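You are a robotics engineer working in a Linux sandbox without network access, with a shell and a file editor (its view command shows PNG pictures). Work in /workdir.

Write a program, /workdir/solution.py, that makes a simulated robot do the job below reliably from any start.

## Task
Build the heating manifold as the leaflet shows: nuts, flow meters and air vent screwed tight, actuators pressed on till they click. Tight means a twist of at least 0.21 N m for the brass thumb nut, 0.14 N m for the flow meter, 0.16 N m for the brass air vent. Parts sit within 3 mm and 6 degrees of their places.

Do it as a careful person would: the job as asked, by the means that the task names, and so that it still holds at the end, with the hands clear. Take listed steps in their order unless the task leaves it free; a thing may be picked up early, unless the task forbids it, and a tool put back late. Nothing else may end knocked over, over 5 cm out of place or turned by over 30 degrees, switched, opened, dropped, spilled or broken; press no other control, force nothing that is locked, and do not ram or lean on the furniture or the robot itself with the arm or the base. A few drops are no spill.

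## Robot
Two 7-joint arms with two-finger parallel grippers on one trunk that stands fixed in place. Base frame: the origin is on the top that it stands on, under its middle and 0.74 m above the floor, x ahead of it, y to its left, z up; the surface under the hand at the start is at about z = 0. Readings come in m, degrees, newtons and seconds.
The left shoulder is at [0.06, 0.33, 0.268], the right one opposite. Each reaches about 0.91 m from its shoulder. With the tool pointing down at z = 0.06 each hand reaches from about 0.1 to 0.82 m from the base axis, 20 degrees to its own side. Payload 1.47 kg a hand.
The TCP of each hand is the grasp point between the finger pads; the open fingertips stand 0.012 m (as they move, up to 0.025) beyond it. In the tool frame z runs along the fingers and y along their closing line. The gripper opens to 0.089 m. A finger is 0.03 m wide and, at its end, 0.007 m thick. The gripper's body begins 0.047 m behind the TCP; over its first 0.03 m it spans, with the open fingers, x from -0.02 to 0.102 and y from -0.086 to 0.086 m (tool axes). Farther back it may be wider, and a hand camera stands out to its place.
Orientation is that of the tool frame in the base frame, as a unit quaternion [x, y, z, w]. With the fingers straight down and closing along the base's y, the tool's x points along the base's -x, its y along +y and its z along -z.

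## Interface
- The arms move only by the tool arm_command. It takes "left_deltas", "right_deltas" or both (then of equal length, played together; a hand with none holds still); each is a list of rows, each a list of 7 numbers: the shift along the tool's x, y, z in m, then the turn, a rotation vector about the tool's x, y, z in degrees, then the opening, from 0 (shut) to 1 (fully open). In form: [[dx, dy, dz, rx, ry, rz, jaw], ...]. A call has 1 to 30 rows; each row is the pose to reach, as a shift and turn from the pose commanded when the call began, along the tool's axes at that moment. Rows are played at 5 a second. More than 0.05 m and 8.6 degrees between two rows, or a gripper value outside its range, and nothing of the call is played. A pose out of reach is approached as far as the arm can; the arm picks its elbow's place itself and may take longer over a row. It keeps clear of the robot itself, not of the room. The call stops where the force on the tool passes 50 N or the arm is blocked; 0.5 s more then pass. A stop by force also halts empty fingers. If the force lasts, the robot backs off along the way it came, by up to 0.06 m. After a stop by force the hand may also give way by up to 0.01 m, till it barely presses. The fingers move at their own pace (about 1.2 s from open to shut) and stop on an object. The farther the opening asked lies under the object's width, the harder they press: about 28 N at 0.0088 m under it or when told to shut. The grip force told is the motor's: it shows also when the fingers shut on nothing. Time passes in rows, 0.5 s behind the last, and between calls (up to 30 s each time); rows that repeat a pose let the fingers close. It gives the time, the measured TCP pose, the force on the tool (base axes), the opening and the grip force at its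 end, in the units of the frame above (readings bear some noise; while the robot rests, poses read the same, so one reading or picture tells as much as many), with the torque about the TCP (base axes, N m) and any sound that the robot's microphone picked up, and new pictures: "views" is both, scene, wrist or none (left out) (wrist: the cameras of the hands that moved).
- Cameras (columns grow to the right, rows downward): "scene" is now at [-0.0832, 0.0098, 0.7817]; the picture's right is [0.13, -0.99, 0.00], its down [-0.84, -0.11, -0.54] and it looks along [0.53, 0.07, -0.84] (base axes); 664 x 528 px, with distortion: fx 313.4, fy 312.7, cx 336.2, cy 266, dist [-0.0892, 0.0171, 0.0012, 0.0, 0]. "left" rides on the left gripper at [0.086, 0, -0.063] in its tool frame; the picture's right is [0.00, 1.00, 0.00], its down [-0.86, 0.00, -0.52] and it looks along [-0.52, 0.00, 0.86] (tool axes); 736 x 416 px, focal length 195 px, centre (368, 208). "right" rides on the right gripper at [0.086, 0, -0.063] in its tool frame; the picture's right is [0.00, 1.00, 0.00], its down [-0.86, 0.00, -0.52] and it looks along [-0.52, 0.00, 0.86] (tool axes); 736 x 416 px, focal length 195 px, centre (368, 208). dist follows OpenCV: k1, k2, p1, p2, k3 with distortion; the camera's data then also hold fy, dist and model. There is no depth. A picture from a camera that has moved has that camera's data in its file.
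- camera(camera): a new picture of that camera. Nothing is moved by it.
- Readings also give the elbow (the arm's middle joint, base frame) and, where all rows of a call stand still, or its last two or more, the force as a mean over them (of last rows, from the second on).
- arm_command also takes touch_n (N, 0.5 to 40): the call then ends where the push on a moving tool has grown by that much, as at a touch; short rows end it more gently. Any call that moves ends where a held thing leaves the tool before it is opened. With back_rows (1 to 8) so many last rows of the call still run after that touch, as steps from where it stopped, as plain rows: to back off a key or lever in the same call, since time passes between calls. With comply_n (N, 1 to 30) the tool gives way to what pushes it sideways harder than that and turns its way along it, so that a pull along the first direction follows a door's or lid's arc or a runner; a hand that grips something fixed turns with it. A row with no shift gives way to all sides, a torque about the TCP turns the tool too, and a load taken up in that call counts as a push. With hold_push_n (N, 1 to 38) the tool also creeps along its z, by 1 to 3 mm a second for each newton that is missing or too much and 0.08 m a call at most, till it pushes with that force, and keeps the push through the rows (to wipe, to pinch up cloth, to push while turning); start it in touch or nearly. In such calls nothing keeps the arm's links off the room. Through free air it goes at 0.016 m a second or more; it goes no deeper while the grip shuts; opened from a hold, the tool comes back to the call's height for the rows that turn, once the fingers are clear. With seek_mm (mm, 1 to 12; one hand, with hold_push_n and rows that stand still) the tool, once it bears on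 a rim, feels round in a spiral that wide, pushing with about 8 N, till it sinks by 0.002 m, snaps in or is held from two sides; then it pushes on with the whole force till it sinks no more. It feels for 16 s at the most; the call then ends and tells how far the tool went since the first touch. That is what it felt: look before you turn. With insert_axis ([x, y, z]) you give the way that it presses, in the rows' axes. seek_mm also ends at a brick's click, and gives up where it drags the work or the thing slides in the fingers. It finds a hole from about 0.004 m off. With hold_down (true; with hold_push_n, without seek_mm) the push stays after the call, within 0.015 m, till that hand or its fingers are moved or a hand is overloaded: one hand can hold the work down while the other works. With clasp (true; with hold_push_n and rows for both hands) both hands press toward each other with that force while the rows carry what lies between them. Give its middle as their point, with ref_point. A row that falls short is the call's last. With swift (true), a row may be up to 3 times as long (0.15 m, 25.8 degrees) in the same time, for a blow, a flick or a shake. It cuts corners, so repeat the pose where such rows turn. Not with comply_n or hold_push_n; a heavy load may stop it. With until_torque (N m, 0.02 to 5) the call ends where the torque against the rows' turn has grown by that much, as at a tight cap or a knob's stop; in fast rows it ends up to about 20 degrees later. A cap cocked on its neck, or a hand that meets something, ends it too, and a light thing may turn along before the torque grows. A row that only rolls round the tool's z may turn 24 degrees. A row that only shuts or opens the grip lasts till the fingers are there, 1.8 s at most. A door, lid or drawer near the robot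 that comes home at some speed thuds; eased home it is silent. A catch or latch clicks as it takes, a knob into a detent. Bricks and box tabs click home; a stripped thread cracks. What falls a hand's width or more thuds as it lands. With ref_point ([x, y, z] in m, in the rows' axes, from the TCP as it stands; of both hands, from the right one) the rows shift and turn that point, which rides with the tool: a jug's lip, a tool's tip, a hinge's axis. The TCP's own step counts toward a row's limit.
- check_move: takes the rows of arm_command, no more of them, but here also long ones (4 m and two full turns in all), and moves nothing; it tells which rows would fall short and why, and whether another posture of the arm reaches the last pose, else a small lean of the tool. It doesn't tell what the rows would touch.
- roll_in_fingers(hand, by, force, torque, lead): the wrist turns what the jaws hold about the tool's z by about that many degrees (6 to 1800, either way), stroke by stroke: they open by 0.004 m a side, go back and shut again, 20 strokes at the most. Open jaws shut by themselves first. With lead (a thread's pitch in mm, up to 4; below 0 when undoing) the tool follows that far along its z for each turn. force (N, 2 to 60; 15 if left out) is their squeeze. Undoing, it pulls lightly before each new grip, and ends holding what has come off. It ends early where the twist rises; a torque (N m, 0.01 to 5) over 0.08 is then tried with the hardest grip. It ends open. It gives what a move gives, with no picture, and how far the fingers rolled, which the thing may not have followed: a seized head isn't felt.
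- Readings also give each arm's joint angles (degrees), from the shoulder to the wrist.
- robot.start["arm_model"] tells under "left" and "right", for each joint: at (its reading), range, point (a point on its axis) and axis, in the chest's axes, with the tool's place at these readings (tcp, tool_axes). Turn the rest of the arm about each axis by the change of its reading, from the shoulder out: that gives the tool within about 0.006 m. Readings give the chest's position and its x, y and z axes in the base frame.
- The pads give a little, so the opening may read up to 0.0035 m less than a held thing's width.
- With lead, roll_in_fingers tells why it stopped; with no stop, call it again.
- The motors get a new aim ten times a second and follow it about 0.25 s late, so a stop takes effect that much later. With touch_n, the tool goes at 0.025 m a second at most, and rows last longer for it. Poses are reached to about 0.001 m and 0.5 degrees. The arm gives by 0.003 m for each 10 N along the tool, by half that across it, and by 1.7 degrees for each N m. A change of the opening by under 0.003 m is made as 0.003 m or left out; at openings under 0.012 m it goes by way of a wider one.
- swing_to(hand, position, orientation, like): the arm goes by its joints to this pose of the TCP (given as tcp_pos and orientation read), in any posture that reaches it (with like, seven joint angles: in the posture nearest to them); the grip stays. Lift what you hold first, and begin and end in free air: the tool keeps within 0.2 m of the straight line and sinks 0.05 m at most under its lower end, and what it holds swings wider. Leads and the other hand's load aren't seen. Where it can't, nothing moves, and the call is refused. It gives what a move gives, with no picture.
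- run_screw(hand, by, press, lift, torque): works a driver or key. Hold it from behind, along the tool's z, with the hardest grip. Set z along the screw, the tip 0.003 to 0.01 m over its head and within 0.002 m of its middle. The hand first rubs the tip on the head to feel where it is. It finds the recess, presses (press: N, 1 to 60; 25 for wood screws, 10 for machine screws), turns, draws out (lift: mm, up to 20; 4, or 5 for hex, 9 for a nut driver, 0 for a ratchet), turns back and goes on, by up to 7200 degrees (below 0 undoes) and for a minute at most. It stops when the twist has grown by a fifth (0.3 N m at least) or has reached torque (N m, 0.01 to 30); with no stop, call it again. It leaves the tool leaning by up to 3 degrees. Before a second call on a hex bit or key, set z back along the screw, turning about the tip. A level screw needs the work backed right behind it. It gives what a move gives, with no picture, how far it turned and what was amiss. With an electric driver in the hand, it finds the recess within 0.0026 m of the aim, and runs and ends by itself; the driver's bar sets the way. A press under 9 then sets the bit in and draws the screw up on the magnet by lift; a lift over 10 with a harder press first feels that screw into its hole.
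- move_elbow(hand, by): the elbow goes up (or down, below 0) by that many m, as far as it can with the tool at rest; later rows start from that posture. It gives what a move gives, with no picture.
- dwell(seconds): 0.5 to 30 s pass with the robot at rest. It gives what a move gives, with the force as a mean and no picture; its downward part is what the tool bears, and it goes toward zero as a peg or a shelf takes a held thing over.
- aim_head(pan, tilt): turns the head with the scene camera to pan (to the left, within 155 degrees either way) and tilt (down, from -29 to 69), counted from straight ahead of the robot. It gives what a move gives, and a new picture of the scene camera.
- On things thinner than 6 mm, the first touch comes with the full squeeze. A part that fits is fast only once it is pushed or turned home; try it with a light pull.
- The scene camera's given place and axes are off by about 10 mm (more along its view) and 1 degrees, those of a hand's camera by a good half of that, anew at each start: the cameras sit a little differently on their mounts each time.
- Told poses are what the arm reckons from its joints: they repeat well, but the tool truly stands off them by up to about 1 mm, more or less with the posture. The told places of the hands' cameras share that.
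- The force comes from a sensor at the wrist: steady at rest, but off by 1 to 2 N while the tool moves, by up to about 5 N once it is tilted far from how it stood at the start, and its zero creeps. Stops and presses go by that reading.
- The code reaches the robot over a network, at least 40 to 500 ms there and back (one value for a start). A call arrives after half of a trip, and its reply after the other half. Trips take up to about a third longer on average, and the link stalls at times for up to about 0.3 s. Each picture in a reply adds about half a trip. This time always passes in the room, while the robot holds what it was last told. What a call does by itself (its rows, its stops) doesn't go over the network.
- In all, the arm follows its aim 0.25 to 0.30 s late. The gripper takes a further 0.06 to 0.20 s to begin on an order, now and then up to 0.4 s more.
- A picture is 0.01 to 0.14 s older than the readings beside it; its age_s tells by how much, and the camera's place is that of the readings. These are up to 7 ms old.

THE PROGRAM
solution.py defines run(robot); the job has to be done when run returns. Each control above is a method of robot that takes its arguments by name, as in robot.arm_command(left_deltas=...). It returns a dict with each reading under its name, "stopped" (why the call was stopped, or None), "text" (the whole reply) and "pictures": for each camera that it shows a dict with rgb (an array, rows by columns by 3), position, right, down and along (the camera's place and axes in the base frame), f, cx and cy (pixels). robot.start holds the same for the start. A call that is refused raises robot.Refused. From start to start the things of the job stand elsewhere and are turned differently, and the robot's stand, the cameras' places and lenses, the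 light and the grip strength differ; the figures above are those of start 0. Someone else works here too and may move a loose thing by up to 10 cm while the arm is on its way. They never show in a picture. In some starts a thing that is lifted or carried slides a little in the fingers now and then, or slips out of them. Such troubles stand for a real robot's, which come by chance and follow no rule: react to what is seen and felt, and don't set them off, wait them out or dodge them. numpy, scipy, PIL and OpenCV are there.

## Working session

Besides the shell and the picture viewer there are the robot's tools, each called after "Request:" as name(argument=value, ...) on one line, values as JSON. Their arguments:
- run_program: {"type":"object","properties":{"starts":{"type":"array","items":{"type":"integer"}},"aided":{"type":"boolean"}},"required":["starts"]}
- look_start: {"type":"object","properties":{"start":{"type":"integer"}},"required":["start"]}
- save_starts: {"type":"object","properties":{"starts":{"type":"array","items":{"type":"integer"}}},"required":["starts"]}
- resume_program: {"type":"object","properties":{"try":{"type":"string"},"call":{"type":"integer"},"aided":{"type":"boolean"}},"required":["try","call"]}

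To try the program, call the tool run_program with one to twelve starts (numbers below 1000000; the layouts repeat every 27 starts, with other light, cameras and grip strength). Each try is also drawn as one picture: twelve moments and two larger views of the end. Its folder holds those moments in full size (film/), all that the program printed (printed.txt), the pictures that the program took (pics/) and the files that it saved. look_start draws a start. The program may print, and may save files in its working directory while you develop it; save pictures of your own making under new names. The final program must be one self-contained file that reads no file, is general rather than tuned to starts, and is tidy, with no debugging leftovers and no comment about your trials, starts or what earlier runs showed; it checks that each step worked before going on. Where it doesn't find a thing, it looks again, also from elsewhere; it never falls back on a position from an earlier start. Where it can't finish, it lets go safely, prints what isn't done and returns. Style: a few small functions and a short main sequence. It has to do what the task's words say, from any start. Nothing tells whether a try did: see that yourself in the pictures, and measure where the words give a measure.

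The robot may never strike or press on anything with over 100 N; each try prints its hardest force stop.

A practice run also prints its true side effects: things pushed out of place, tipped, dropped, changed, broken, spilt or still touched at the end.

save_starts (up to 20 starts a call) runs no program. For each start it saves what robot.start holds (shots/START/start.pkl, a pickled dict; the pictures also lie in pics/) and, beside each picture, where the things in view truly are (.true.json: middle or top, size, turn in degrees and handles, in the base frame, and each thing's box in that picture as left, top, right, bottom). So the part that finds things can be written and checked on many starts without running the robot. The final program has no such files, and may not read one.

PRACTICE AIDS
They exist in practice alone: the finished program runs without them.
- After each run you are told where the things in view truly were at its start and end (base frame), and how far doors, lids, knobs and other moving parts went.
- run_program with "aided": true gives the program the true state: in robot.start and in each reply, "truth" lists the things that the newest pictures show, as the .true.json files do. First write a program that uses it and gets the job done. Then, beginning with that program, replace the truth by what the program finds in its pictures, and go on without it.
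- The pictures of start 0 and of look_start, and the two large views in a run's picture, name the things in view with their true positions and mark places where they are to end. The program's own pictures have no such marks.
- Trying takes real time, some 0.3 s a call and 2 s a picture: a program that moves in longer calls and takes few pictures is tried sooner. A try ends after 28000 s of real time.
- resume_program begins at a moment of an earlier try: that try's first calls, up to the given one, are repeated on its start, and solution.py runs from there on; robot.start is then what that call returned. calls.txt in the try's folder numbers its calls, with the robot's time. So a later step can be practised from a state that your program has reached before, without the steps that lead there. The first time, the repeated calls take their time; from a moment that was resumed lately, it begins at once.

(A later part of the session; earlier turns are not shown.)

```bash
cd /workdir; cat dev/p2_see.py
```

```text
# ---------------------------------------------------------------- pictures

CAMERA = Pose([0.086, 0, -0.063], np.array([[0, 1, 0], [-0.8557, 0, -0.5175], [-0.5175, 0, 0.8557]]).T)
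MAT_TINT = np.array([-0.3, 0.21, 0.0])

# Each look is a mixture over log(red / green), log(green / blue) and log(brightness / that of the mat):
# share, three means, three spreads.
LOOKS = {
    "mat": [(0.8, -0.3, 0.21, 0.0, 0.06, 0.05, 0.2), (0.2, -0.25, 0.2, -0.5, 0.1, 0.08, 0.4)],
    "wood": [(0.8, 0.28, 0.47, 0.55, 0.05, 0.08, 0.25), (0.2, 0.28, 0.45, 0.0, 0.08, 0.12, 0.4)],
    "red": [(1.0, 1.0, 0.1, -0.2, 0.35, 0.2, 0.5)],
    "blue": [(1.0, -0.5, -0.5, 0.1, 0.25, 0.2, 0.5)],
    "brass": [(0.85, 0.3, 0.9, 0.1, 0.15, 0.35, 0.7), (0.15, 0.05, 0.3, 1.1, 0.08, 0.2, 0.3)],
    "white": [(1.0, 0.07, 0.09, 0.9, 0.06, 0.07, 0.35)],
    "grey": [(1.0, 0.03, 0.03, 0.3, 0.07, 0.08, 0.6)],
    "steel": [(1.0, 0.03, 0.03, 0.4, 0.08, 0.1, 0.6)],
    "black": [(1.0, 0.05, 0.1, -0.7, 0.15, 0.15, 0.45)],
    "clear": [(1.0, 0.05, 0.1, -0.1, 0.2, 0.15, 0.45)],
    "plate": [(1.0, -0.04, -0.07, 0.1, 0.05, 0.05, 0.3)],
}
TINT_LOW, TINT_STEP, TINT_BINS = np.array([-1.2, -1.2, -2.0]), np.array([0.04, 0.04, 0.125]), (80, 80, 32)


def evidence_table():
    """For each tint and look: the log odds of that look against the bare bench. The last row says nothing."""
    tints = TINT_LOW + TINT_STEP * (np.indices(TINT_BINS).reshape(3, -1).T + 0.5)
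    odds = {}
    for look, blobs in LOOKS.items():
        odds[look] = 0.004 + sum(share * np.exp(-0.5 * (((tints - blob[:3]) / blob[3:]) ** 2).sum(1)) / np.prod(blob[3:]) / 15.75
                                 for share, *blob in blobs)
    bench = 0.45 * (odds["mat"] + odds["wood"]) + 0.1 * np.mean(list(odds.values()), 0)
    table = np.clip(np.log(np.array(list(odds.values())) / bench), -2.5, 2.0).T
    return np.vstack([table, np.zeros(len(LOOKS))]).astype(np.float32)


EVIDENCE = evidence_table()


def sample(image, uv):
    flat = np.ascontiguousarray(uv.reshape(-1, 2), np.float32)
    count = len(flat)
    flat = np.resize(flat, (count // 1024 + 1, 1024, 2))
    values = cv2.remap(image, flat, None, cv2.INTER_LINEAR, borderMode=cv2.BORDER_REPLICATE)
    return values.reshape(-1, *image.shape[2:])[:count].reshape(*uv.shape[:-1], *image.shape[2:])


def balanced_tints(rgb):
    """Each pixel's tint, with the colour cast and the exposure taken from the mat."""
    logs = np.log(cv2.GaussianBlur(rgb.astype(np.float32), (0, 0), 0.7) + 4)
    tints = logs @ np.array([[1, 0, 1 / 3], [-1, 1, 1 / 3], [0, -1, 1 / 3]], np.float32)
    mat = tints[(np.abs(tints[..., :2] - MAT_TINT[:2]) < 0.15).all(-1)]
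    return tints - (np.median(mat, axis=0) - MAT_TINT if len(mat) > 3000 else [0, 0, 4.25])


class Thing:
    def __init__(self, kind, pose, shape=None):
        self.kind, self.shape, self.pose = kind, shape or SHAPES[kind], pose
        self.mounted = False

    @property
    def middle(self):
        return self.pose(self.shape.middle)

    @property
    def corners(self):
        return self.pose(self.shape.corners)

    def distance(self, points):
        return self.shape.distance(self.pose.local(points))

    def at(self, pose):
        return Thing(self.kind, pose, self.shape)

    def moved(self, turn=np.eye(3), shift=0.0):
        """The thing turned about its middle and shifted."""
        return self.at(Pose(self.middle + shift + turn @ (self.pose.p - self.middle), turn @ self.pose.R))

    def hides(self, points, eye, slack=0.3 * MM):
        points, eye = self.pose.local(points), self.pose.local(eye)
        near = np.linalg.norm(np.cross(self.shape.middle - eye, unit(points - eye)), axis=1) < self.shape.reach + 3 * MM
        if near.any():
            near[near] = self.shape.hides(points[near], eye, slack)
        return near


def edge_field(tones):
    """For each pixel, how clearly an edge peaks there, as a vector at twice the angle of its normal (length to 127)."""
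    gx, gy = (cv2.Sobel(tones, -1, k, 1 - k, scale=0.25) for k in (1, 0))
    xx, yy, xy = (cv2.GaussianBlur(product.sum(-1), (0, 0), 0.6) for product in (gx * gx, gy * gy, gx * gy))
    peak = cv2.dilate(xx + yy, np.ones((3, 3))) + 0.06 ** 2
    return (127 * np.stack([xx - yy, 2 * xy], -1) / peak[..., None]).astype(np.int8)


class Picture:
    """A hand camera's picture; `mount` is how the camera truly sits, from where it is told to be."""

    def __init__(self, data, opening, mount):
        axes = np.array([data["right"], data["down"], data["along"]]).T
        self.told = Pose(data["position"], Rotation.from_matrix(axes).as_matrix())
        self.tool, self.camera = self.told @ CAMERA.inv(), self.told @ mount
        self.focal, self.centre = data["f"], np.array([data["cx"], data["cy"]]) - 0.5
        self.rgb, self.size = data["rgb"], np.array(data["rgb"].shape[1::-1])
        self.field = edge_field(self.tones(self.rgb))
        bins = ((balanced_tints(self.rgb) - TINT_LOW) / TINT_STEP).astype(int)
        self.tints = np.ravel_multi_index(np.moveaxis(bins, -1, 0), TINT_BINS, mode="clip").astype(np.int32)
        self.hand = Thing("hand", self.tool, hand_shape(round(opening, 3), round(opening, 3)))
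        self.background = np.zeros(self.tints.shape, np.float32)

    @staticmethod
    def tones(rgb):
        """Colours on a scale where a change of hue counts for more than one of brightness."""
        logs = np.log(rgb.astype(np.float32) + 25)
        return logs - 0.72 * logs.mean(-1, keepdims=True)

    def project(self, points, camera=None):
        q = (camera or self.camera).local(points)
        return self.centre + self.focal * q[..., :2] / np.maximum(q[..., 2:], 1e-3)

    def rays(self, uv):
        q = (np.asarray(uv) - self.centre) / self.focal
        return unit(np.concatenate([q, np.ones_like(q[..., :1])], -1) @ self.camera.R.T)

    def shows(self, points, others=()):
        """Which points are in the picture and behind neither the hand nor one of the other things."""
        uv = self.project(points)
        shown = ((uv > 3) & (uv < self.size - 4)).all(-1)
        low = shown & (uv[:, 1] > 215)
        if low.any():
            shown[low] = ~self.hand.hides(points[low], self.camera.p, -MM)
        for other in others:
            shown &= ~other.hides(points, self.camera.p)
        return shown

    def unexplained(self, known):
        """The tints, blanked where the hand or a known thing is seen."""
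        uv = np.stack(np.meshgrid(*(np.arange(1.5, side, 4) for side in self.size)), -1)
        shown = self.shows(self.camera.p + self.rays(uv.reshape(-1, 2)), known).reshape(uv.shape[:2])
        return np.where(shown.repeat(4, 0).repeat(4, 1)[:self.size[1], :self.size[0]], self.tints, -1)

    def explain(self, things):
        """Notes how well each pixel agrees with these things, as that much of its colour speaks for nothing that lies on them."""
        masks = {look: np.zeros(self.tints.shape, np.uint8) for look in LOOKS}
        for thing in things:
            points = thing.pose(thing.shape.points)
            shown = self.shows(points, things)
            radii = 1.2 * thing.shape.spacing * self.focal / self.camera.local(points[shown])[:, 2] + 1
            for uv, radius, look in zip(self.project(points[shown]), radii, thing.shape.looks[shown]):
                cv2.circle(masks[look], np.rint(uv).astype(int).tolist(), int(radius), 1, -1)
        self.background = np.maximum(0, (EVIDENCE[self.tints] * np.stack(list(masks.values()), -1)).max(-1))

    def lookup(self, image, points):
        u, v = np.moveaxis(np.clip(np.rint(self.project(points)), 0, self.size - 1).astype(int), -1, 0)
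        return image[v, u]

    def outline(self, thing, others=()):
        """The thing's edges that show: their points in its frame, and their places and normals in the picture."""
        points, tangents = thing.shape.outline(thing.pose.local(self.camera.p))
        uv = self.project(thing.pose(points))
        along = self.project(thing.pose(points + tangents * MM)) - uv
        length = np.linalg.norm(along, axis=1) * self.camera.local(thing.pose(points))[:, 2] / self.focal
        keep = self.shows(thing.pose(points), others) & (length > 0.3 * MM)
        return points[keep], uv[keep], unit(along[keep][:, ::-1] * [1, -1])

    def edges_near(self, uv, normals, span):
        """For each place, how far along its normal the best edge lies, and how clear that edge is (0 to 1)."""
        steps = np.arange(-span - 1, span + 1.01, 0.5)
        lines = uv[:, None] + steps[:, None] * normals[:, None]
        sideways = normals[:, None, ::-1] * [1, -1]
        profile = self.tones(np.mean([sample(self.rgb, lines + k * sideways) for k in (-1, 0, 1)], 0))
        slope = np.linalg.norm(profile[:, 2:] - profile[:, :-2], axis=-1)
        before, here, after = slope[:, :-2], slope[:, 1:-1], slope[:, 2:]
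        merit = (here >= before) * (here > after) * here / (here + 0.06) * np.exp(-(steps[2:-2] / span) ** 2)
        rows, best = np.arange(len(uv)), merit.argmax(1)
        a, b, c = before[rows, best], here[rows, best], after[rows, best]
        offset = steps[2:-2][best] + 0.25 * np.clip((a - c) / (a - 2 * b + c - 1e-9), -1, 1)
        return offset, (merit.max(1, initial=0) > 0) * b * b / (b * b + 0.04 ** 2)

    def edge_match(self, thing, others, span):
        """The thing's edge points, with the places, normals and clearness of the nearest edges in the picture."""
        points, uv, normals = self.outline(thing, others)
        offset, weight = self.edges_near(uv, normals, span)
        return points, uv + normals * offset[:, None], normals, weight

    def misses(self, match, pose, camera=None):
        points, uv, normals, _ = match
        return ((self.project(pose(points), camera) - uv) * normals).sum(1)

    def agreement(self, thing, others, turns, shifts):
        """For each turn about its middle and shift of the thing: colour evidence, pixels covered, edge evidence, edge length."""
        shape, eye, middle = thing.shape, thing.pose.local(self.camera.p), thing.middle
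        moved = lambda points: (points - middle) @ turns.transpose(0, 2, 1) + (middle + shifts)[:, None]
        way = eye - shape.points
        pixels = shape.areas * (unit(way) * shape.normals).sum(1) * self.focal ** 2 / (way * way).sum(1)
        shown = pixels > 0
        shown[shown] = ~shape.hides(shape.points[shown], eye)
        points = thing.pose(shape.points[shown])
        pixels = pixels[shown] * self.shows(points, others)
        own = self.shows(points + 0.1 * unit(points - self.camera.p), [other for other in others if other.kind in PARTS and not other.mounted])
        colours = EVIDENCE[self.lookup(self.tints, moved(points)), [list(LOOKS).index(look) for look in shape.looks[shown]]]
        colours = np.maximum(colours - self.lookup(self.background, moved(points)), -2.5)
        points, _, normals = self.outline(thing, others)
        nx, ny = normals.T
        edges = (self.lookup(self.field, moved(thing.pose(points))) * np.c_[nx * nx - ny * ny, 2 * nx * ny]).sum((1, 2)) / 127
        spacing = shape.spacing * self.focal / np.linalg.norm(eye - shape.middle)
        return np.array(np.broadcast_arrays(np.where(own, colours, np.minimum(colours, 0)) @ pixels, pixels.sum(), edges * spacing, len(points) * spacing))


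# ---------------------------------------------------------------- fitting shapes to pictures

def robust_step(misses, weights, x, leeway, span):
    """One Gauss-Newton step on the misses (pixels); `leeway` is how far each parameter may plausibly be from 0."""
    now = misses(x)
    J = np.stack([(misses(x + step) - now) / 1e-5 for step in np.eye(len(x)) * 1e-5], 1)
    stiffness, step = np.diag(2.0 / np.asarray(leeway, float) ** 2), 0 * x
    for scale in (0.6 * span, 0.3 * span, 0.3 * span, 0.25 * span):
        w = weights / (1 + ((now + J @ step) / scale) ** 2) ** 2
        step = np.linalg.solve(J.T @ (J * w[:, None]) + stiffness, -J.T @ (w * now) - stiffness @ x)
    return x + step


def align(things, pictures, others, pivot, leeway, spans, focus=np.inf):
    """The motion about the pivot that lays the things' edges on those of the pictures; edges within the focus count most."""
    x = np.zeros(6)
    motion = lambda y: pivot.nudged(y) @ pivot.inv()
    for span in spans:
        moved = [thing.at(motion(x) @ thing.pose) for thing in things]
        matches = [(picture, thing, picture.edge_match(now, [*others, *(other for other in moved if other is not now)], span))
                   for picture in pictures for thing, now in zip(things, moved)]
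        misses = lambda y: np.concatenate([picture.misses(match, motion(y) @ thing.pose) for picture, thing, match in matches])
        weights = [match[-1] / (1 + (np.linalg.norm(thing.pose(match[0]) - pivot.p, axis=1) / focus) ** 2) for _, thing, match in matches]
        x = robust_step(misses, np.concatenate(weights), x, leeway, span)
    return motion(x)


def fit(thing, pictures, others=(), leeway=(0.008, 0.008, 0.004, 0.3, 0.3, 0.3), spans=(4, 3, 3, 2, 2), axes=np.eye(3)):
    """The thing, shifted along and turned about the given axes till its edges lie on those of the pictures."""
    return thing.at(align([thing], pictures, others, Pose(thing.middle, axes), leeway, spans) @ thing.pose)


def likeness(thing, pictures, others=(), turns=np.eye(3)[None], shifts=np.zeros((1, 3))):
    """How well the colours (-2.5 to 2) and the edges (-1 to 1) of the pictures agree with the thing."""
    colours, pixels, edges, length = sum(picture.agreement(thing, others, turns, shifts) for picture in pictures)
    return colours / (pixels + 30), edges / (length + 15)


def settle(thing, pictures, others, spread, axes=np.eye(3), shares=(1.0, 0.8, 0.55, 0.35)):
    """The thing, moved to the best pose nearby by trying many at a time in a narrowing spread."""
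    dice = np.random.default_rng(0)
    for share in shares:
        steps = dice.normal(size=(150, 6)) * spread * share
        steps = np.c_[steps[:, :3] @ axes.T, steps[:, 3:] @ axes.T]
        colours, edges = likeness(thing, pictures, others, Rotation.from_rotvec(steps[:, 3:]).as_matrix(), steps[:, :3])
        step = steps[np.argsort(colours + 2 * edges)[-4:]].mean(0)
        thing = thing.moved(Rotation.from_rotvec(step[3:]).as_matrix(), step[:3])
    return thing


def best_views(thing, pictures, others=(), count=3):
    points = thing.pose(thing.shape.points[::len(thing.shape.points) // 20])
    worth = [picture.shows(points, others).mean() / max(np.linalg.norm(picture.camera.p - thing.middle), 1.3 * thing.shape.reach) ** 3
             for picture in pictures]
    return [pictures[k] for k in np.argsort(worth)[::-1][:count] if worth[k] > 0.15 * max(worth) or worth[k] == max(worth)]


def rough_base(picture):
    """Where the base seems to stand in one picture, whose camera may sit well off its told place."""
    guesses = Survey([picture], [], (0.15, -0.35), (0.68, 0.35), lambda grid: [(MAT_TOP, True)]).candidates("base", RESTS["base"], 1)
    if not guesses:
        raise Trouble("the base is not in view")
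    shifts = np.stack(np.meshgrid(*[np.arange(-30, 31, 5) * MM] * 3), -1).reshape(-1, 3)
    stripes = Thing("stripes", guesses[0].pose)
    best = np.argsort(likeness(stripes, [picture], [], np.eye(3)[None], shifts)[0])[-3:]
    fits = [fit(settle(guesses[0].moved(shift=shift), [picture], [], [0.003] * 3 + [0.008] * 3), [picture],
                leeway=[0.02] * 3 + [0.03] * 3, spans=(4, 3, 2, 2)) for shift in shifts[best]]
    return max(fits, key=lambda base: likeness(base, [picture])[1][0])


def calibrate(pictures):
    """The camera's mount and the base's pose, from pictures of the base taken from several sides."""
    alone = [rough_base(picture) for picture in pictures]
    matches = [(picture, picture.edge_match(base, [], 2)) for picture, base in zip(pictures, alone)]
    base = Pose([*np.mean([thing.pose.p for thing in alone], 0)[:2], PLATE_TOP])
    misses = lambda y: np.concatenate([picture.misses(match, base.nudged(y[6:]), picture.told.nudged(y[:6])) for picture, match in matches])
    weights, x = np.concatenate([match[-1] for _, match in matches]), np.zeros(12)
    for span in (40, 10, 3, 2, 2):
        x = robust_step(misses, weights, x, [0.006] * 3 + [0.01] * 3 + [0.03, 0.03, 1e-4, 1e-4, 1e-4, 0.02], span)
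    return Pose().nudged(x[:6]), base.nudged(x[6:]), np.median(np.abs(misses(x)))


# ---------------------------------------------------------------- finding things

class Survey:
    """The colour evidence of several pictures, gathered on level grids over a patch of the bench.

    `floors` gives, for the grid, the heights on which things may rest, each with the cells where that is so.
    """
    LEVEL = 6 * MM

    def __init__(self, pictures, known, low, high, floors, cell=3 * MM):
        self.cell = cell
        self.views = [(picture, picture.unexplained(known)) for picture in pictures]
        self.grid = np.stack(np.meshgrid(*(np.arange(a, b, self.cell) for a, b in zip(low, high)), 0.0, indexing="ij"), -1)[:, :, 0]
        self.floors, self.levels = floors(self.grid), {}

    def level(self, k):
        if k not in self.levels:
            points = self.grid + Z * k * self.LEVEL
            total, weights = np.zeros((*points.shape[:2], len(LOOKS)), np.float32), 1.0
            for picture, tints in self.views:
                seen, way = picture.lookup(tints, points), picture.camera.p - points
                weight = ((seen >= 0) * way[..., 2] ** 2 / (way * way).sum(-1) ** 2.5).astype(np.float32)[..., None]
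                evidence = np.maximum(EVIDENCE[seen] - picture.lookup(picture.background, points)[..., None], -2.5)
                total, weights = total + weight * evidence, weights + weight
            self.levels[k] = np.ascontiguousarray(np.moveaxis(total / weights, -1, 0))
        return self.levels[k]

    def scores(self, shape, pose):
        """For each cell, the evidence for the shape's upper side, less that for more of the same around it."""
        points, shares, looks = shape.upper_side(pose)
        around = np.vstack([points[::3] + (5 * MM + 1.4 * shape.spacing) * way for way in (X, Y, -X, -Y)])
        bare = shape.distance(pose.local(around)) > 5.5 * MM
        looks = np.array([list(LOOKS).index(look) for look in looks])
        points, looks = np.vstack([points, around[bare]]), np.r_[looks, np.tile(looks[::3], 4)[bare]]
        shares = np.r_[shares, np.full(bare.sum(), -0.6 / max(bare.sum(), 1))]
        cells, which = np.unique(np.c_[np.rint(points / [self.cell, self.cell, self.LEVEL]).astype(int), looks], axis=0, return_inverse=True)
        rows, columns = self.grid.shape[:2]
        total = np.zeros((rows, columns), np.float32)
        for (i, j, k, look), share in zip(cells, np.bincount(which.ravel(), shares).astype(np.float32)):
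            if abs(i) < rows and abs(j) < columns:
                total[max(-i, 0):rows - max(i, 0), max(-j, 0):columns - max(j, 0)] += \
                    share * self.level(k)[look, max(i, 0):rows + min(i, 0), max(j, 0):columns + min(j, 0)]
        return total

    def candidates(self, kind, rests, count):
        """The likeliest places of a thing of this kind, in each of the given ways to rest."""
        shape, found = SHAPES[kind], []
        for rest, headings in rests:
            best, choice, poses = np.full(self.grid.shape[:2], -9.0), np.zeros(self.grid.shape[:2], int), {}
            for n, (heading, (z, cells)) in enumerate(itertools.product(headings, self.floors)):
                R = spin(Z, heading) @ rest
                poses[n] = Pose(Z * (z - (shape.corners @ R[2]).min()) - R @ shape.middle * [1, 1, 0], R)
                scores = np.where(cells, self.scores(shape, poses[n]), -9.0)
                choice[scores > best], best = n, np.maximum(best, scores)
            peaks = np.argwhere((best == cv2.dilate(best, np.ones((5, 5)))) & (best > 0.5))
            for i, j in sorted(peaks, key=lambda cell: -best[tuple(cell)])[:count]:
                found.append((best[i, j], Thing(kind, poses[choice[i, j]].shifted(self.grid[i, j]))))
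        return [thing for _, thing in sorted(found, key=lambda item: -item[0])]


def merit(thing, pictures, others):
    colour, edges = likeness(thing, pictures, others)
    limits = [] if thing.kind in BARS else [11 * edges[0] - 2.2, 6 * colour[0] - 1.5]
    return min([colour[0] + 3 * edges[0] - 1.2 - 0.5 * (thing.kind in BARS)] + limits) * thing.shape.areas.sum() ** 0.5


def at_rest(thing, ground):
    """The thing laid down in the nearest of the ways it can rest on level ground."""
    up = thing.pose.R[2]
    facing = spin(Z, np.degrees(np.arctan2(up[1], -up[0])) * -(thing.kind in ROUND))
    rests = [facing @ rest[2] for rest, _ in RESTS[thing.kind] + TUMBLED.get(thing.kind, []) if abs(angle(rest[2], Z) - LEANING) > 1]
    laid = thing.moved(turn_onto(thing.pose.R @ max(rests, key=up.dot), Z))
    corners = laid.corners
    return laid.moved(shift=Z * (ground(corners) - corners[:, 2]).max())


def polished(guess, views, known, ground):
    """The guess fitted to the views. A thing that lies may be turned another way; one that has nothing to lean on rests level."""
    judge = lambda thing: merit(thing, views, known)
    spread, axes, starts = np.r_[0.003, 0.003, 0.002, np.array([0.005, 0.005, 0.007]) / guess.shape.reach], np.eye(3), [guess]
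    if guess.kind not in ROUND:
        spread, axes = np.array([0.003, 0.003, 0.002, 0.03, 0.025, 0.035]), guess.pose.R
        starts += [guess.moved(spin(axes[:, 0], roll)) for roll in (-22, -11, 11, 22) if guess.kind in BARS]
    elif abs(guess.pose.axis[2]) < 0.5:
        turns = range(0, 360, 45) if guess.kind in ("actuator", "vent") else (0, 180)
        starts = [settle(guess.moved(spin(Z, turn)), views[:2], known, spread * [1, 1, 0.5, 0.3, 0.3, 1], shares=(1.0, 0.7)) for turn in turns]
        starts = sorted(starts, key=judge)[-2:]
    free = max((fit(settle(start, views, known, spread, axes), views, known, spans=(3, 2, 2)) for start in starts), key=judge)
    level, propped = at_rest(free, ground), any(other.distance(free.corners).min() < 3 * MM for other in known)
    level = level.moved(shift=Z * propped * max(0.0, free.middle[2] - level.middle[2]))
    level = fit(level, views, known, (0.008, 0.008, 0.003 if propped else 0.0005, 0.003, 0.003, 0.3), (3, 2, 2))
    doubt = 0.08 if propped or np.ptp(ground(free.corners)) else 0.3
    return level if judge(level) > judge(free) - doubt * abs(judge(free)) else free


def identified(bar, pictures, known):
    """The bar with the colour and the direction that the pictures bear out best."""
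    options = [Thing(kind, bar.pose @ Pose(R=spin(Z, turn))) for kind in BARS for turn in (0, 180)]
    return max(options, key=lambda option: np.ravel(likeness(option, pictures, known)) @ [1, 2])


def find(wanted, survey, pictures, known, ground, tumbled):
    """The best explanation of the survey's pictures by at most so many things of each kind."""
    trials, found = [], []
    for kind, count in wanted.items():
        for guess in survey.candidates(kind, RESTS[kind] + TUMBLED.get(kind, []) * tumbled, count + 1):
            near = [other for other in known if other.distance(guess.middle) < guess.shape.reach + 0.12]
            views = best_views(guess, pictures, near)
            if likeness(guess, views, near)[0][0] > -0.2:
                thing = polished(guess, views, near, ground)
                thing = identified(thing, pictures, known) if kind in BARS else thing
                trials.append((merit(thing, views, known), thing, views))
    while trials:
        trials.sort(key=lambda trial: trial[0])
        before, thing, views = trials.pop()
        if before < 0:
            break
        if np.mean(np.min([other.distance(thing.corners) for other in known + found], 0) < -MM) > 0.15:
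            continue
        now = merit(thing, views, known + found)
        if now < before - 1e-3:
            trials.append((now, thing, views))
        elif sum(other.kind == thing.kind for other in found) < wanted.get(thing.kind, 0):
            found.append(thing)
    return found
```

```bash
cd /workdir; cat dev/p3_arm.py
```

```text
# ---------------------------------------------------------------- arms

MARGINS = np.array([8, 8, 8, 5.5, 8, 8, 8])

# Points of the hand and wrist, each with the distance that the robot keeps it from its post, its columns and its shoulders.
KEEP_OFF = np.array([[0, 27, 15, 73, 99, 0], [0, -27, 15, 73, 99, 0], [0, 45, -23, 80, 109, 0], [0, -45, -23, 80, 109, 0],
                     [89, 0, -70, 56, 85, 0], [0, 0, -130, 94, 121, 190], [0, 0, -180, 94, 121, 196], [0, 0, -250, 75, 100, 175]]) * MM


def clear_of_robot(tool):
    x, y, z = tool(KEEP_OFF[:, :3]).T
    aside = np.hypot(x - 0.06, np.abs(y) - 0.33)
    return (np.c_[np.hypot(x, y), aside, np.hypot(aside, np.maximum(0.268 - z, 0))] > KEEP_OFF[:, 3:]).all()


class Kinematics:
    def __init__(self, start, side):
        model, chest = start["arm_model"][side], np.array(start["chest position"])
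        self.zero, self.limits = np.array(model["at"]), np.array(model["range"])
        self.points, self.axes = np.array(model["point"]) + chest, unit(np.array(model["axis"]))
        self.tool = Pose(model["tcp"] + chest, Rotation.from_matrix(np.array(model["tool_axes"]).T).as_matrix())

    def forward(self, joints):
        """The tool's pose, and a point and the axis of each joint."""
        R, t, points, axes = np.eye(3), np.zeros(3), [], []
        for point, axis, by in zip(self.points, self.axes, np.radians(joints - self.zero)):
            points.append(R @ point + t)
            axes.append(R @ axis)
            M = cv2.Rodrigues(axis * by)[0]
            t, R = t + R @ (point - M @ point), R @ M
        return Pose(t, R) @ self.tool, np.array(points), np.array(axes)

    def solve(self, pose, joints):
        """Joint angles near the given ones, elbow up, that reach the pose; None if there are none."""
        for k in range(40):
            tool, points, axes = self.forward(joints)
            error = np.r_[pose.p - tool.p, 0.2 * rotvec(pose.R @ tool.R.T)]
            if k > 8 and np.linalg.norm(error) < 2e-4:
                return joints
            J = np.vstack([np.cross(axes, tool.p - points).T, 0.2 * axes.T])
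            inverse = J.T @ np.linalg.inv(J @ J.T + 1e-4 * np.eye(6))
            upright = -0.5 * np.radians(joints[2]) * np.eye(7)[2] * (k < 8)
            step = inverse @ (error - J @ upright) + upright
            step *= min(1.0, 0.5 / (np.abs(step).max() + 1e-9))
            joints = np.clip(joints + np.degrees(step), self.limits[:, 0] + MARGINS, self.limits[:, 1] - MARGINS)
        return None

    def wrist(self, pose):
        """About where the wrist's middle stands from the shoulder: behind the tool and a little to the robot's side."""
        behind = pose.p - 0.246 * pose.axis - self.points[0]
        across = np.array([-behind[1], behind[0], 0])
        return behind - 0.076 * unit(np.cross(pose.axis, across))

    def within_reach(self, pose):
        wrist = self.wrist(pose)
        return 0.145 < np.linalg.norm(wrist) < 0.63 and wrist[:2] @ (pose.p - self.points[0])[:2] > 0

    def eased(self, pose):
        """The pose, shifted level till the arm is neither cramped nor stretched."""
        x, y, z = self.wrist(pose)
        level = np.clip(np.hypot(x, y), *np.sqrt(np.maximum(np.array([0.19, 0.6]) ** 2 - z * z, 0)))
        return pose.shifted(unit(np.array([x, y, 0])) * (level - np.hypot(x, y)))

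    def postures(self, pose):
        """The postures, with the elbow up if may be, that reach the pose."""
        wrist = pose.p - 0.25 * pose.axis - self.points[0]
        swivel = np.degrees(np.arctan2(wrist[1], wrist[0])) * np.sign(self.axes[0, 2])
        found = []
        for roll in (-110.0, 0.0, 110.0):
            joints = self.solve(pose, np.array([swivel, 0, 0, 110, 0, 75, roll]))
            if joints is not None and all(np.abs(joints - other).max() > 20 for other in found):
                found.append(joints)
        return found

    @staticmethod
    def plain(joints):
        return abs(joints[2]) < 45 and abs(joints[4]) < 125 and joints[5] > 5


class Arm:
    def __init__(self, robot, side):
        self.robot, self.side, self.sign = robot, side, 1 if side == "left" else -1
        self.kinematics = Kinematics(robot.start, side)
        self.mount, self.opening = Pose(), FULL_OPEN
        self.held, self.grasp, self.held_width, self.hanging = None, None, 0.0, Z
        self.snaps, self.failed = 0, []
        self.home = Pose([0.16, 0.55 * self.sign, 0.3], pointing_down(180))
        self.take_stock()

    def ask(self, control, **arguments):
        try:
            return getattr(self.robot, control)(**arguments)
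        except self.robot.Refused as refusal:
            raise Trouble(f"{control} was refused: {refusal}")

    def call(self, control, **arguments):
        """Uses a control and takes in its readings; returns why it stopped, or None."""
        self.reply = self.ask(control, **arguments)
        value = lambda name: np.array(self.reply[f"{self.side}_{name}"], float)
        self.pose = Pose(value("tcp_pos"), Rotation.from_quat(value("orientation")).as_matrix())
        self.joints, self.force, self.width = value("joint angles"), value("ft_force"), float(value("grip_width"))
        self.snaps += any(sound in self.reply.get("heard", "") for sound in ("snap", "click"))
        if self.held and self.width < self.held_width - 4 * MM:
            kind, self.aim, self.held_width = self.held.kind, self.pose, self.width
            self.held = self.held if self.width > self.opening + 2.5 * MM else None
            raise Trouble(f"the {kind} slipped")
        return self.reply["stopped"]

    def look(self):
        return Picture(self.ask("camera", camera=self.side)["pictures"][self.side], self.width, self.mount)

    def downward(self):
        """The way in which a part would slide between the pads, in the tool's axes."""
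        return unit(-self.pose.R[2] * [1, 0, 1])

    def play(self, poses, **options):
        """Plays the poses as rows; returns why it stopped early, or None."""
        while poses:
            batch, poses = poses[:30], poses[30:]
            steps = [self.aim.step_to(pose) for pose in batch]
            rows = [[*s[:3].tolist(), *np.degrees(s[3:]).tolist(), self.opening / FULL_OPEN] for s in steps]
            stopped = self.call("arm_command", **{f"{self.side}_deltas": rows}, **options)
            off = batch[-1].step_to(self.pose)
            if stopped or "hold_push_n" in options or np.linalg.norm(off[:3]) > 5 * MM or np.linalg.norm(off[3:]) > 0.06:
                self.aim = self.pose
                return stopped or (None if "hold_push_n" in options else "it fell short")
            self.aim = batch[-1].nudged(0.3 * off)
        return None

    def line(self, goal, step=0.04, start=None):
        start = start or self.aim
        turn = rotvec(start.R.T @ goal.R)
        count = int(max(np.linalg.norm(goal.p - start.p) / step, np.degrees(np.linalg.norm(turn)) / 8)) + 1
        return [Pose(start.p + (goal.p - start.p) * k / count, start.R @ cv2.Rodrigues(turn * k / count)[0])
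                for k in range(1, count + 1)]

    def follow(self, path):
        if why := self.play(path + path[-1:]):
            self.failed.append(path[-1])
            raise Trouble(f"the {self.side} arm was held up: {why}")

    def move(self, goal, step=0.03):
        self.follow(self.line(goal, step))

    def rise(self, by):
        """Goes straight up by so much, or as far as it can."""
        self.play(self.line(self.aim.shifted(Z * by), 0.01))

    def feel(self, goal, force, step=0.004):
        """Goes slowly towards the goal till something pushes back; returns how far short of it that was."""
        self.play(self.line(goal, step) + [goal], touch_n=force)
        return np.linalg.norm(goal.p - self.pose.p)

    def grip(self, opening):
        self.opening = float(np.clip(opening, 0, FULL_OPEN))
        self.play([self.aim])

    def let_go(self, spare=0.012, rise=0.06):
        """Opens the fingers by so much and draws back along them."""
        self.held = None
        self.grip(self.width + spare)
        self.play(self.line(self.aim.back(rise), 0.02))

    def parked(self):
        return np.linalg.norm(self.aim.p - self.home.p) < 0.02

    def take_stock(self):
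        """Finds out where the hand stands, and whether it still holds its part."""
        self.call("dwell", seconds=0.5)
        self.aim = self.pose

    def effort(self, pose):
        """A rough cost of working at this pose: far over on the other side, turned a long way, or where it failed before."""
        failures = sum(np.linalg.norm(pose.p - old.p) < 0.03 and (pose.R * old.R).sum() > 2.85 for old in self.failed)
        return 100 * max(0.0, 0.05 - self.sign * pose.p[1]) + 4 * np.linalg.norm(rotvec(self.aim.R.T @ pose.R)) + 60 * failures

    def strain(self, pose, back=0.0):
        """The cost of working near the end of the wrist's turn, at the pose and so far behind it; None if out of reach."""
        if not (clear_of_robot(pose) and clear_of_robot(pose.back(back))):
            return None
        pairs = [(joints, self.kinematics.solve(pose.back(back), joints)) for joints in filter(Kinematics.plain, self.kinematics.postures(pose))]
        return min((1.5 * max(0, abs(near[6]) - 145, abs(far[6]) - 145) for near, far in pairs if far is not None), default=None)

    def followable(self, poses, joints):
        """How many of the poses the arm can follow from these joint angles on, and its angles then."""
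        for count, pose in enumerate(poses):
            if (further := self.kinematics.solve(pose, joints)) is None or not clear_of_robot(pose):
                return count, joints
            joints = further
        return len(poses), joints

    def turning(self, poses, begin, end):
        """A path through the poses' places on which the tool turns as it would if the joints went evenly from begin to end."""
        places, path = np.array([pose.p for pose in poses]), poses[:1]
        count = int(max(np.abs(end - begin).max() / 7, len(poses) - 1))
        for share in np.arange(1, count) / count:
            place = [np.interp(share, np.linspace(0, 1, len(places)), column) for column in places.T]
            R = self.kinematics.forward(begin + (end - begin) * share)[0].R
            path += self.line(self.kinematics.eased(Pose(place, R)), 0.045, path[-1])
        return path[1:] + self.line(poses[-1], 0.045, path[-1])

    def through(self, *stops):
        return [stops[0]] + [pose for a, b in zip(stops, stops[1:]) if np.linalg.norm(a.p - b.p) > MM for pose in self.line(b, start=a)]

    def route(self, goal):
        """The corners of the way to the goal; a long way or a wide turn is made where the arm is neither cramped nor stretched."""
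        if np.linalg.norm(self.aim.p - goal.p) < 0.15 and np.linalg.norm(rotvec(self.aim.R.T @ goal.R)) < 0.6:
            return [self.aim, self.aim, goal, goal]
        roomy = lambda pose: Pose([max(pose.p[0], 0.3), self.sign * max(self.sign * pose.p[1], -0.15), pose.p[2]], pose.R)
        return [self.aim, roomy(self.aim), roomy(goal), goal]

    def legs(self, goal, height):
        """The way to the goal in three legs (up and out, across, down), and the joint angles at the end of the second."""
        postures = self.kinematics.postures(goal)
        if not postures:
            self.failed.append(goal)
            raise Trouble(f"out of the {self.side} arm's reach")
        joints = min(postures, key=lambda other: (not Kinematics.plain(other), np.abs(other - self.joints).max()))
        up, first, last, over = (pose.shifted(Z * max(0, height - pose.p[2])) for pose in self.route(goal))
        leaving, arriving = self.through(self.aim, up, first), self.through(goal, over, last)
        (out, begin), (back, end) = self.followable(leaving[1:], self.joints), self.followable(arriving[1:], joints)
        crossing = leaving[out:] + self.through(first, last)[1:-1] + arriving[back:][::-1]
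        return leaving[1:out + 1], self.turning(crossing, begin, end), arriving[:back][::-1], end

    def travel(self, goal, height):
        """Rises to the height, crosses over, and comes down. If the arm gets stuck on the way, it swings over by its joints."""
        if abs(self.joints[2]) > 50 and abs(self.joints[1]) > 15:
            self.call("move_elbow", hand=self.side, by=0.2)
        out, across, down, _ = self.legs(goal, height)
        if len(across) < 8:
            return self.follow(out + across + down)
        if self.play(out + across + across[-1:]):
            note("STUCK", self.side, self.pose.p / MM, self.joints, "for", goal.p / MM)
            self.rise(0.06)
            _, across, down, end = self.legs(goal, max(height, 0.15) + 0.06)
            self.call("swing_to", hand=self.side, position=across[-1].p.tolist(), like=end.tolist(),
                      orientation=Rotation.from_matrix(across[-1].R).as_quat().tolist())
            self.aim = self.pose
            down = self.line(across[-1]) + down
        if down:
            self.follow(down)
```

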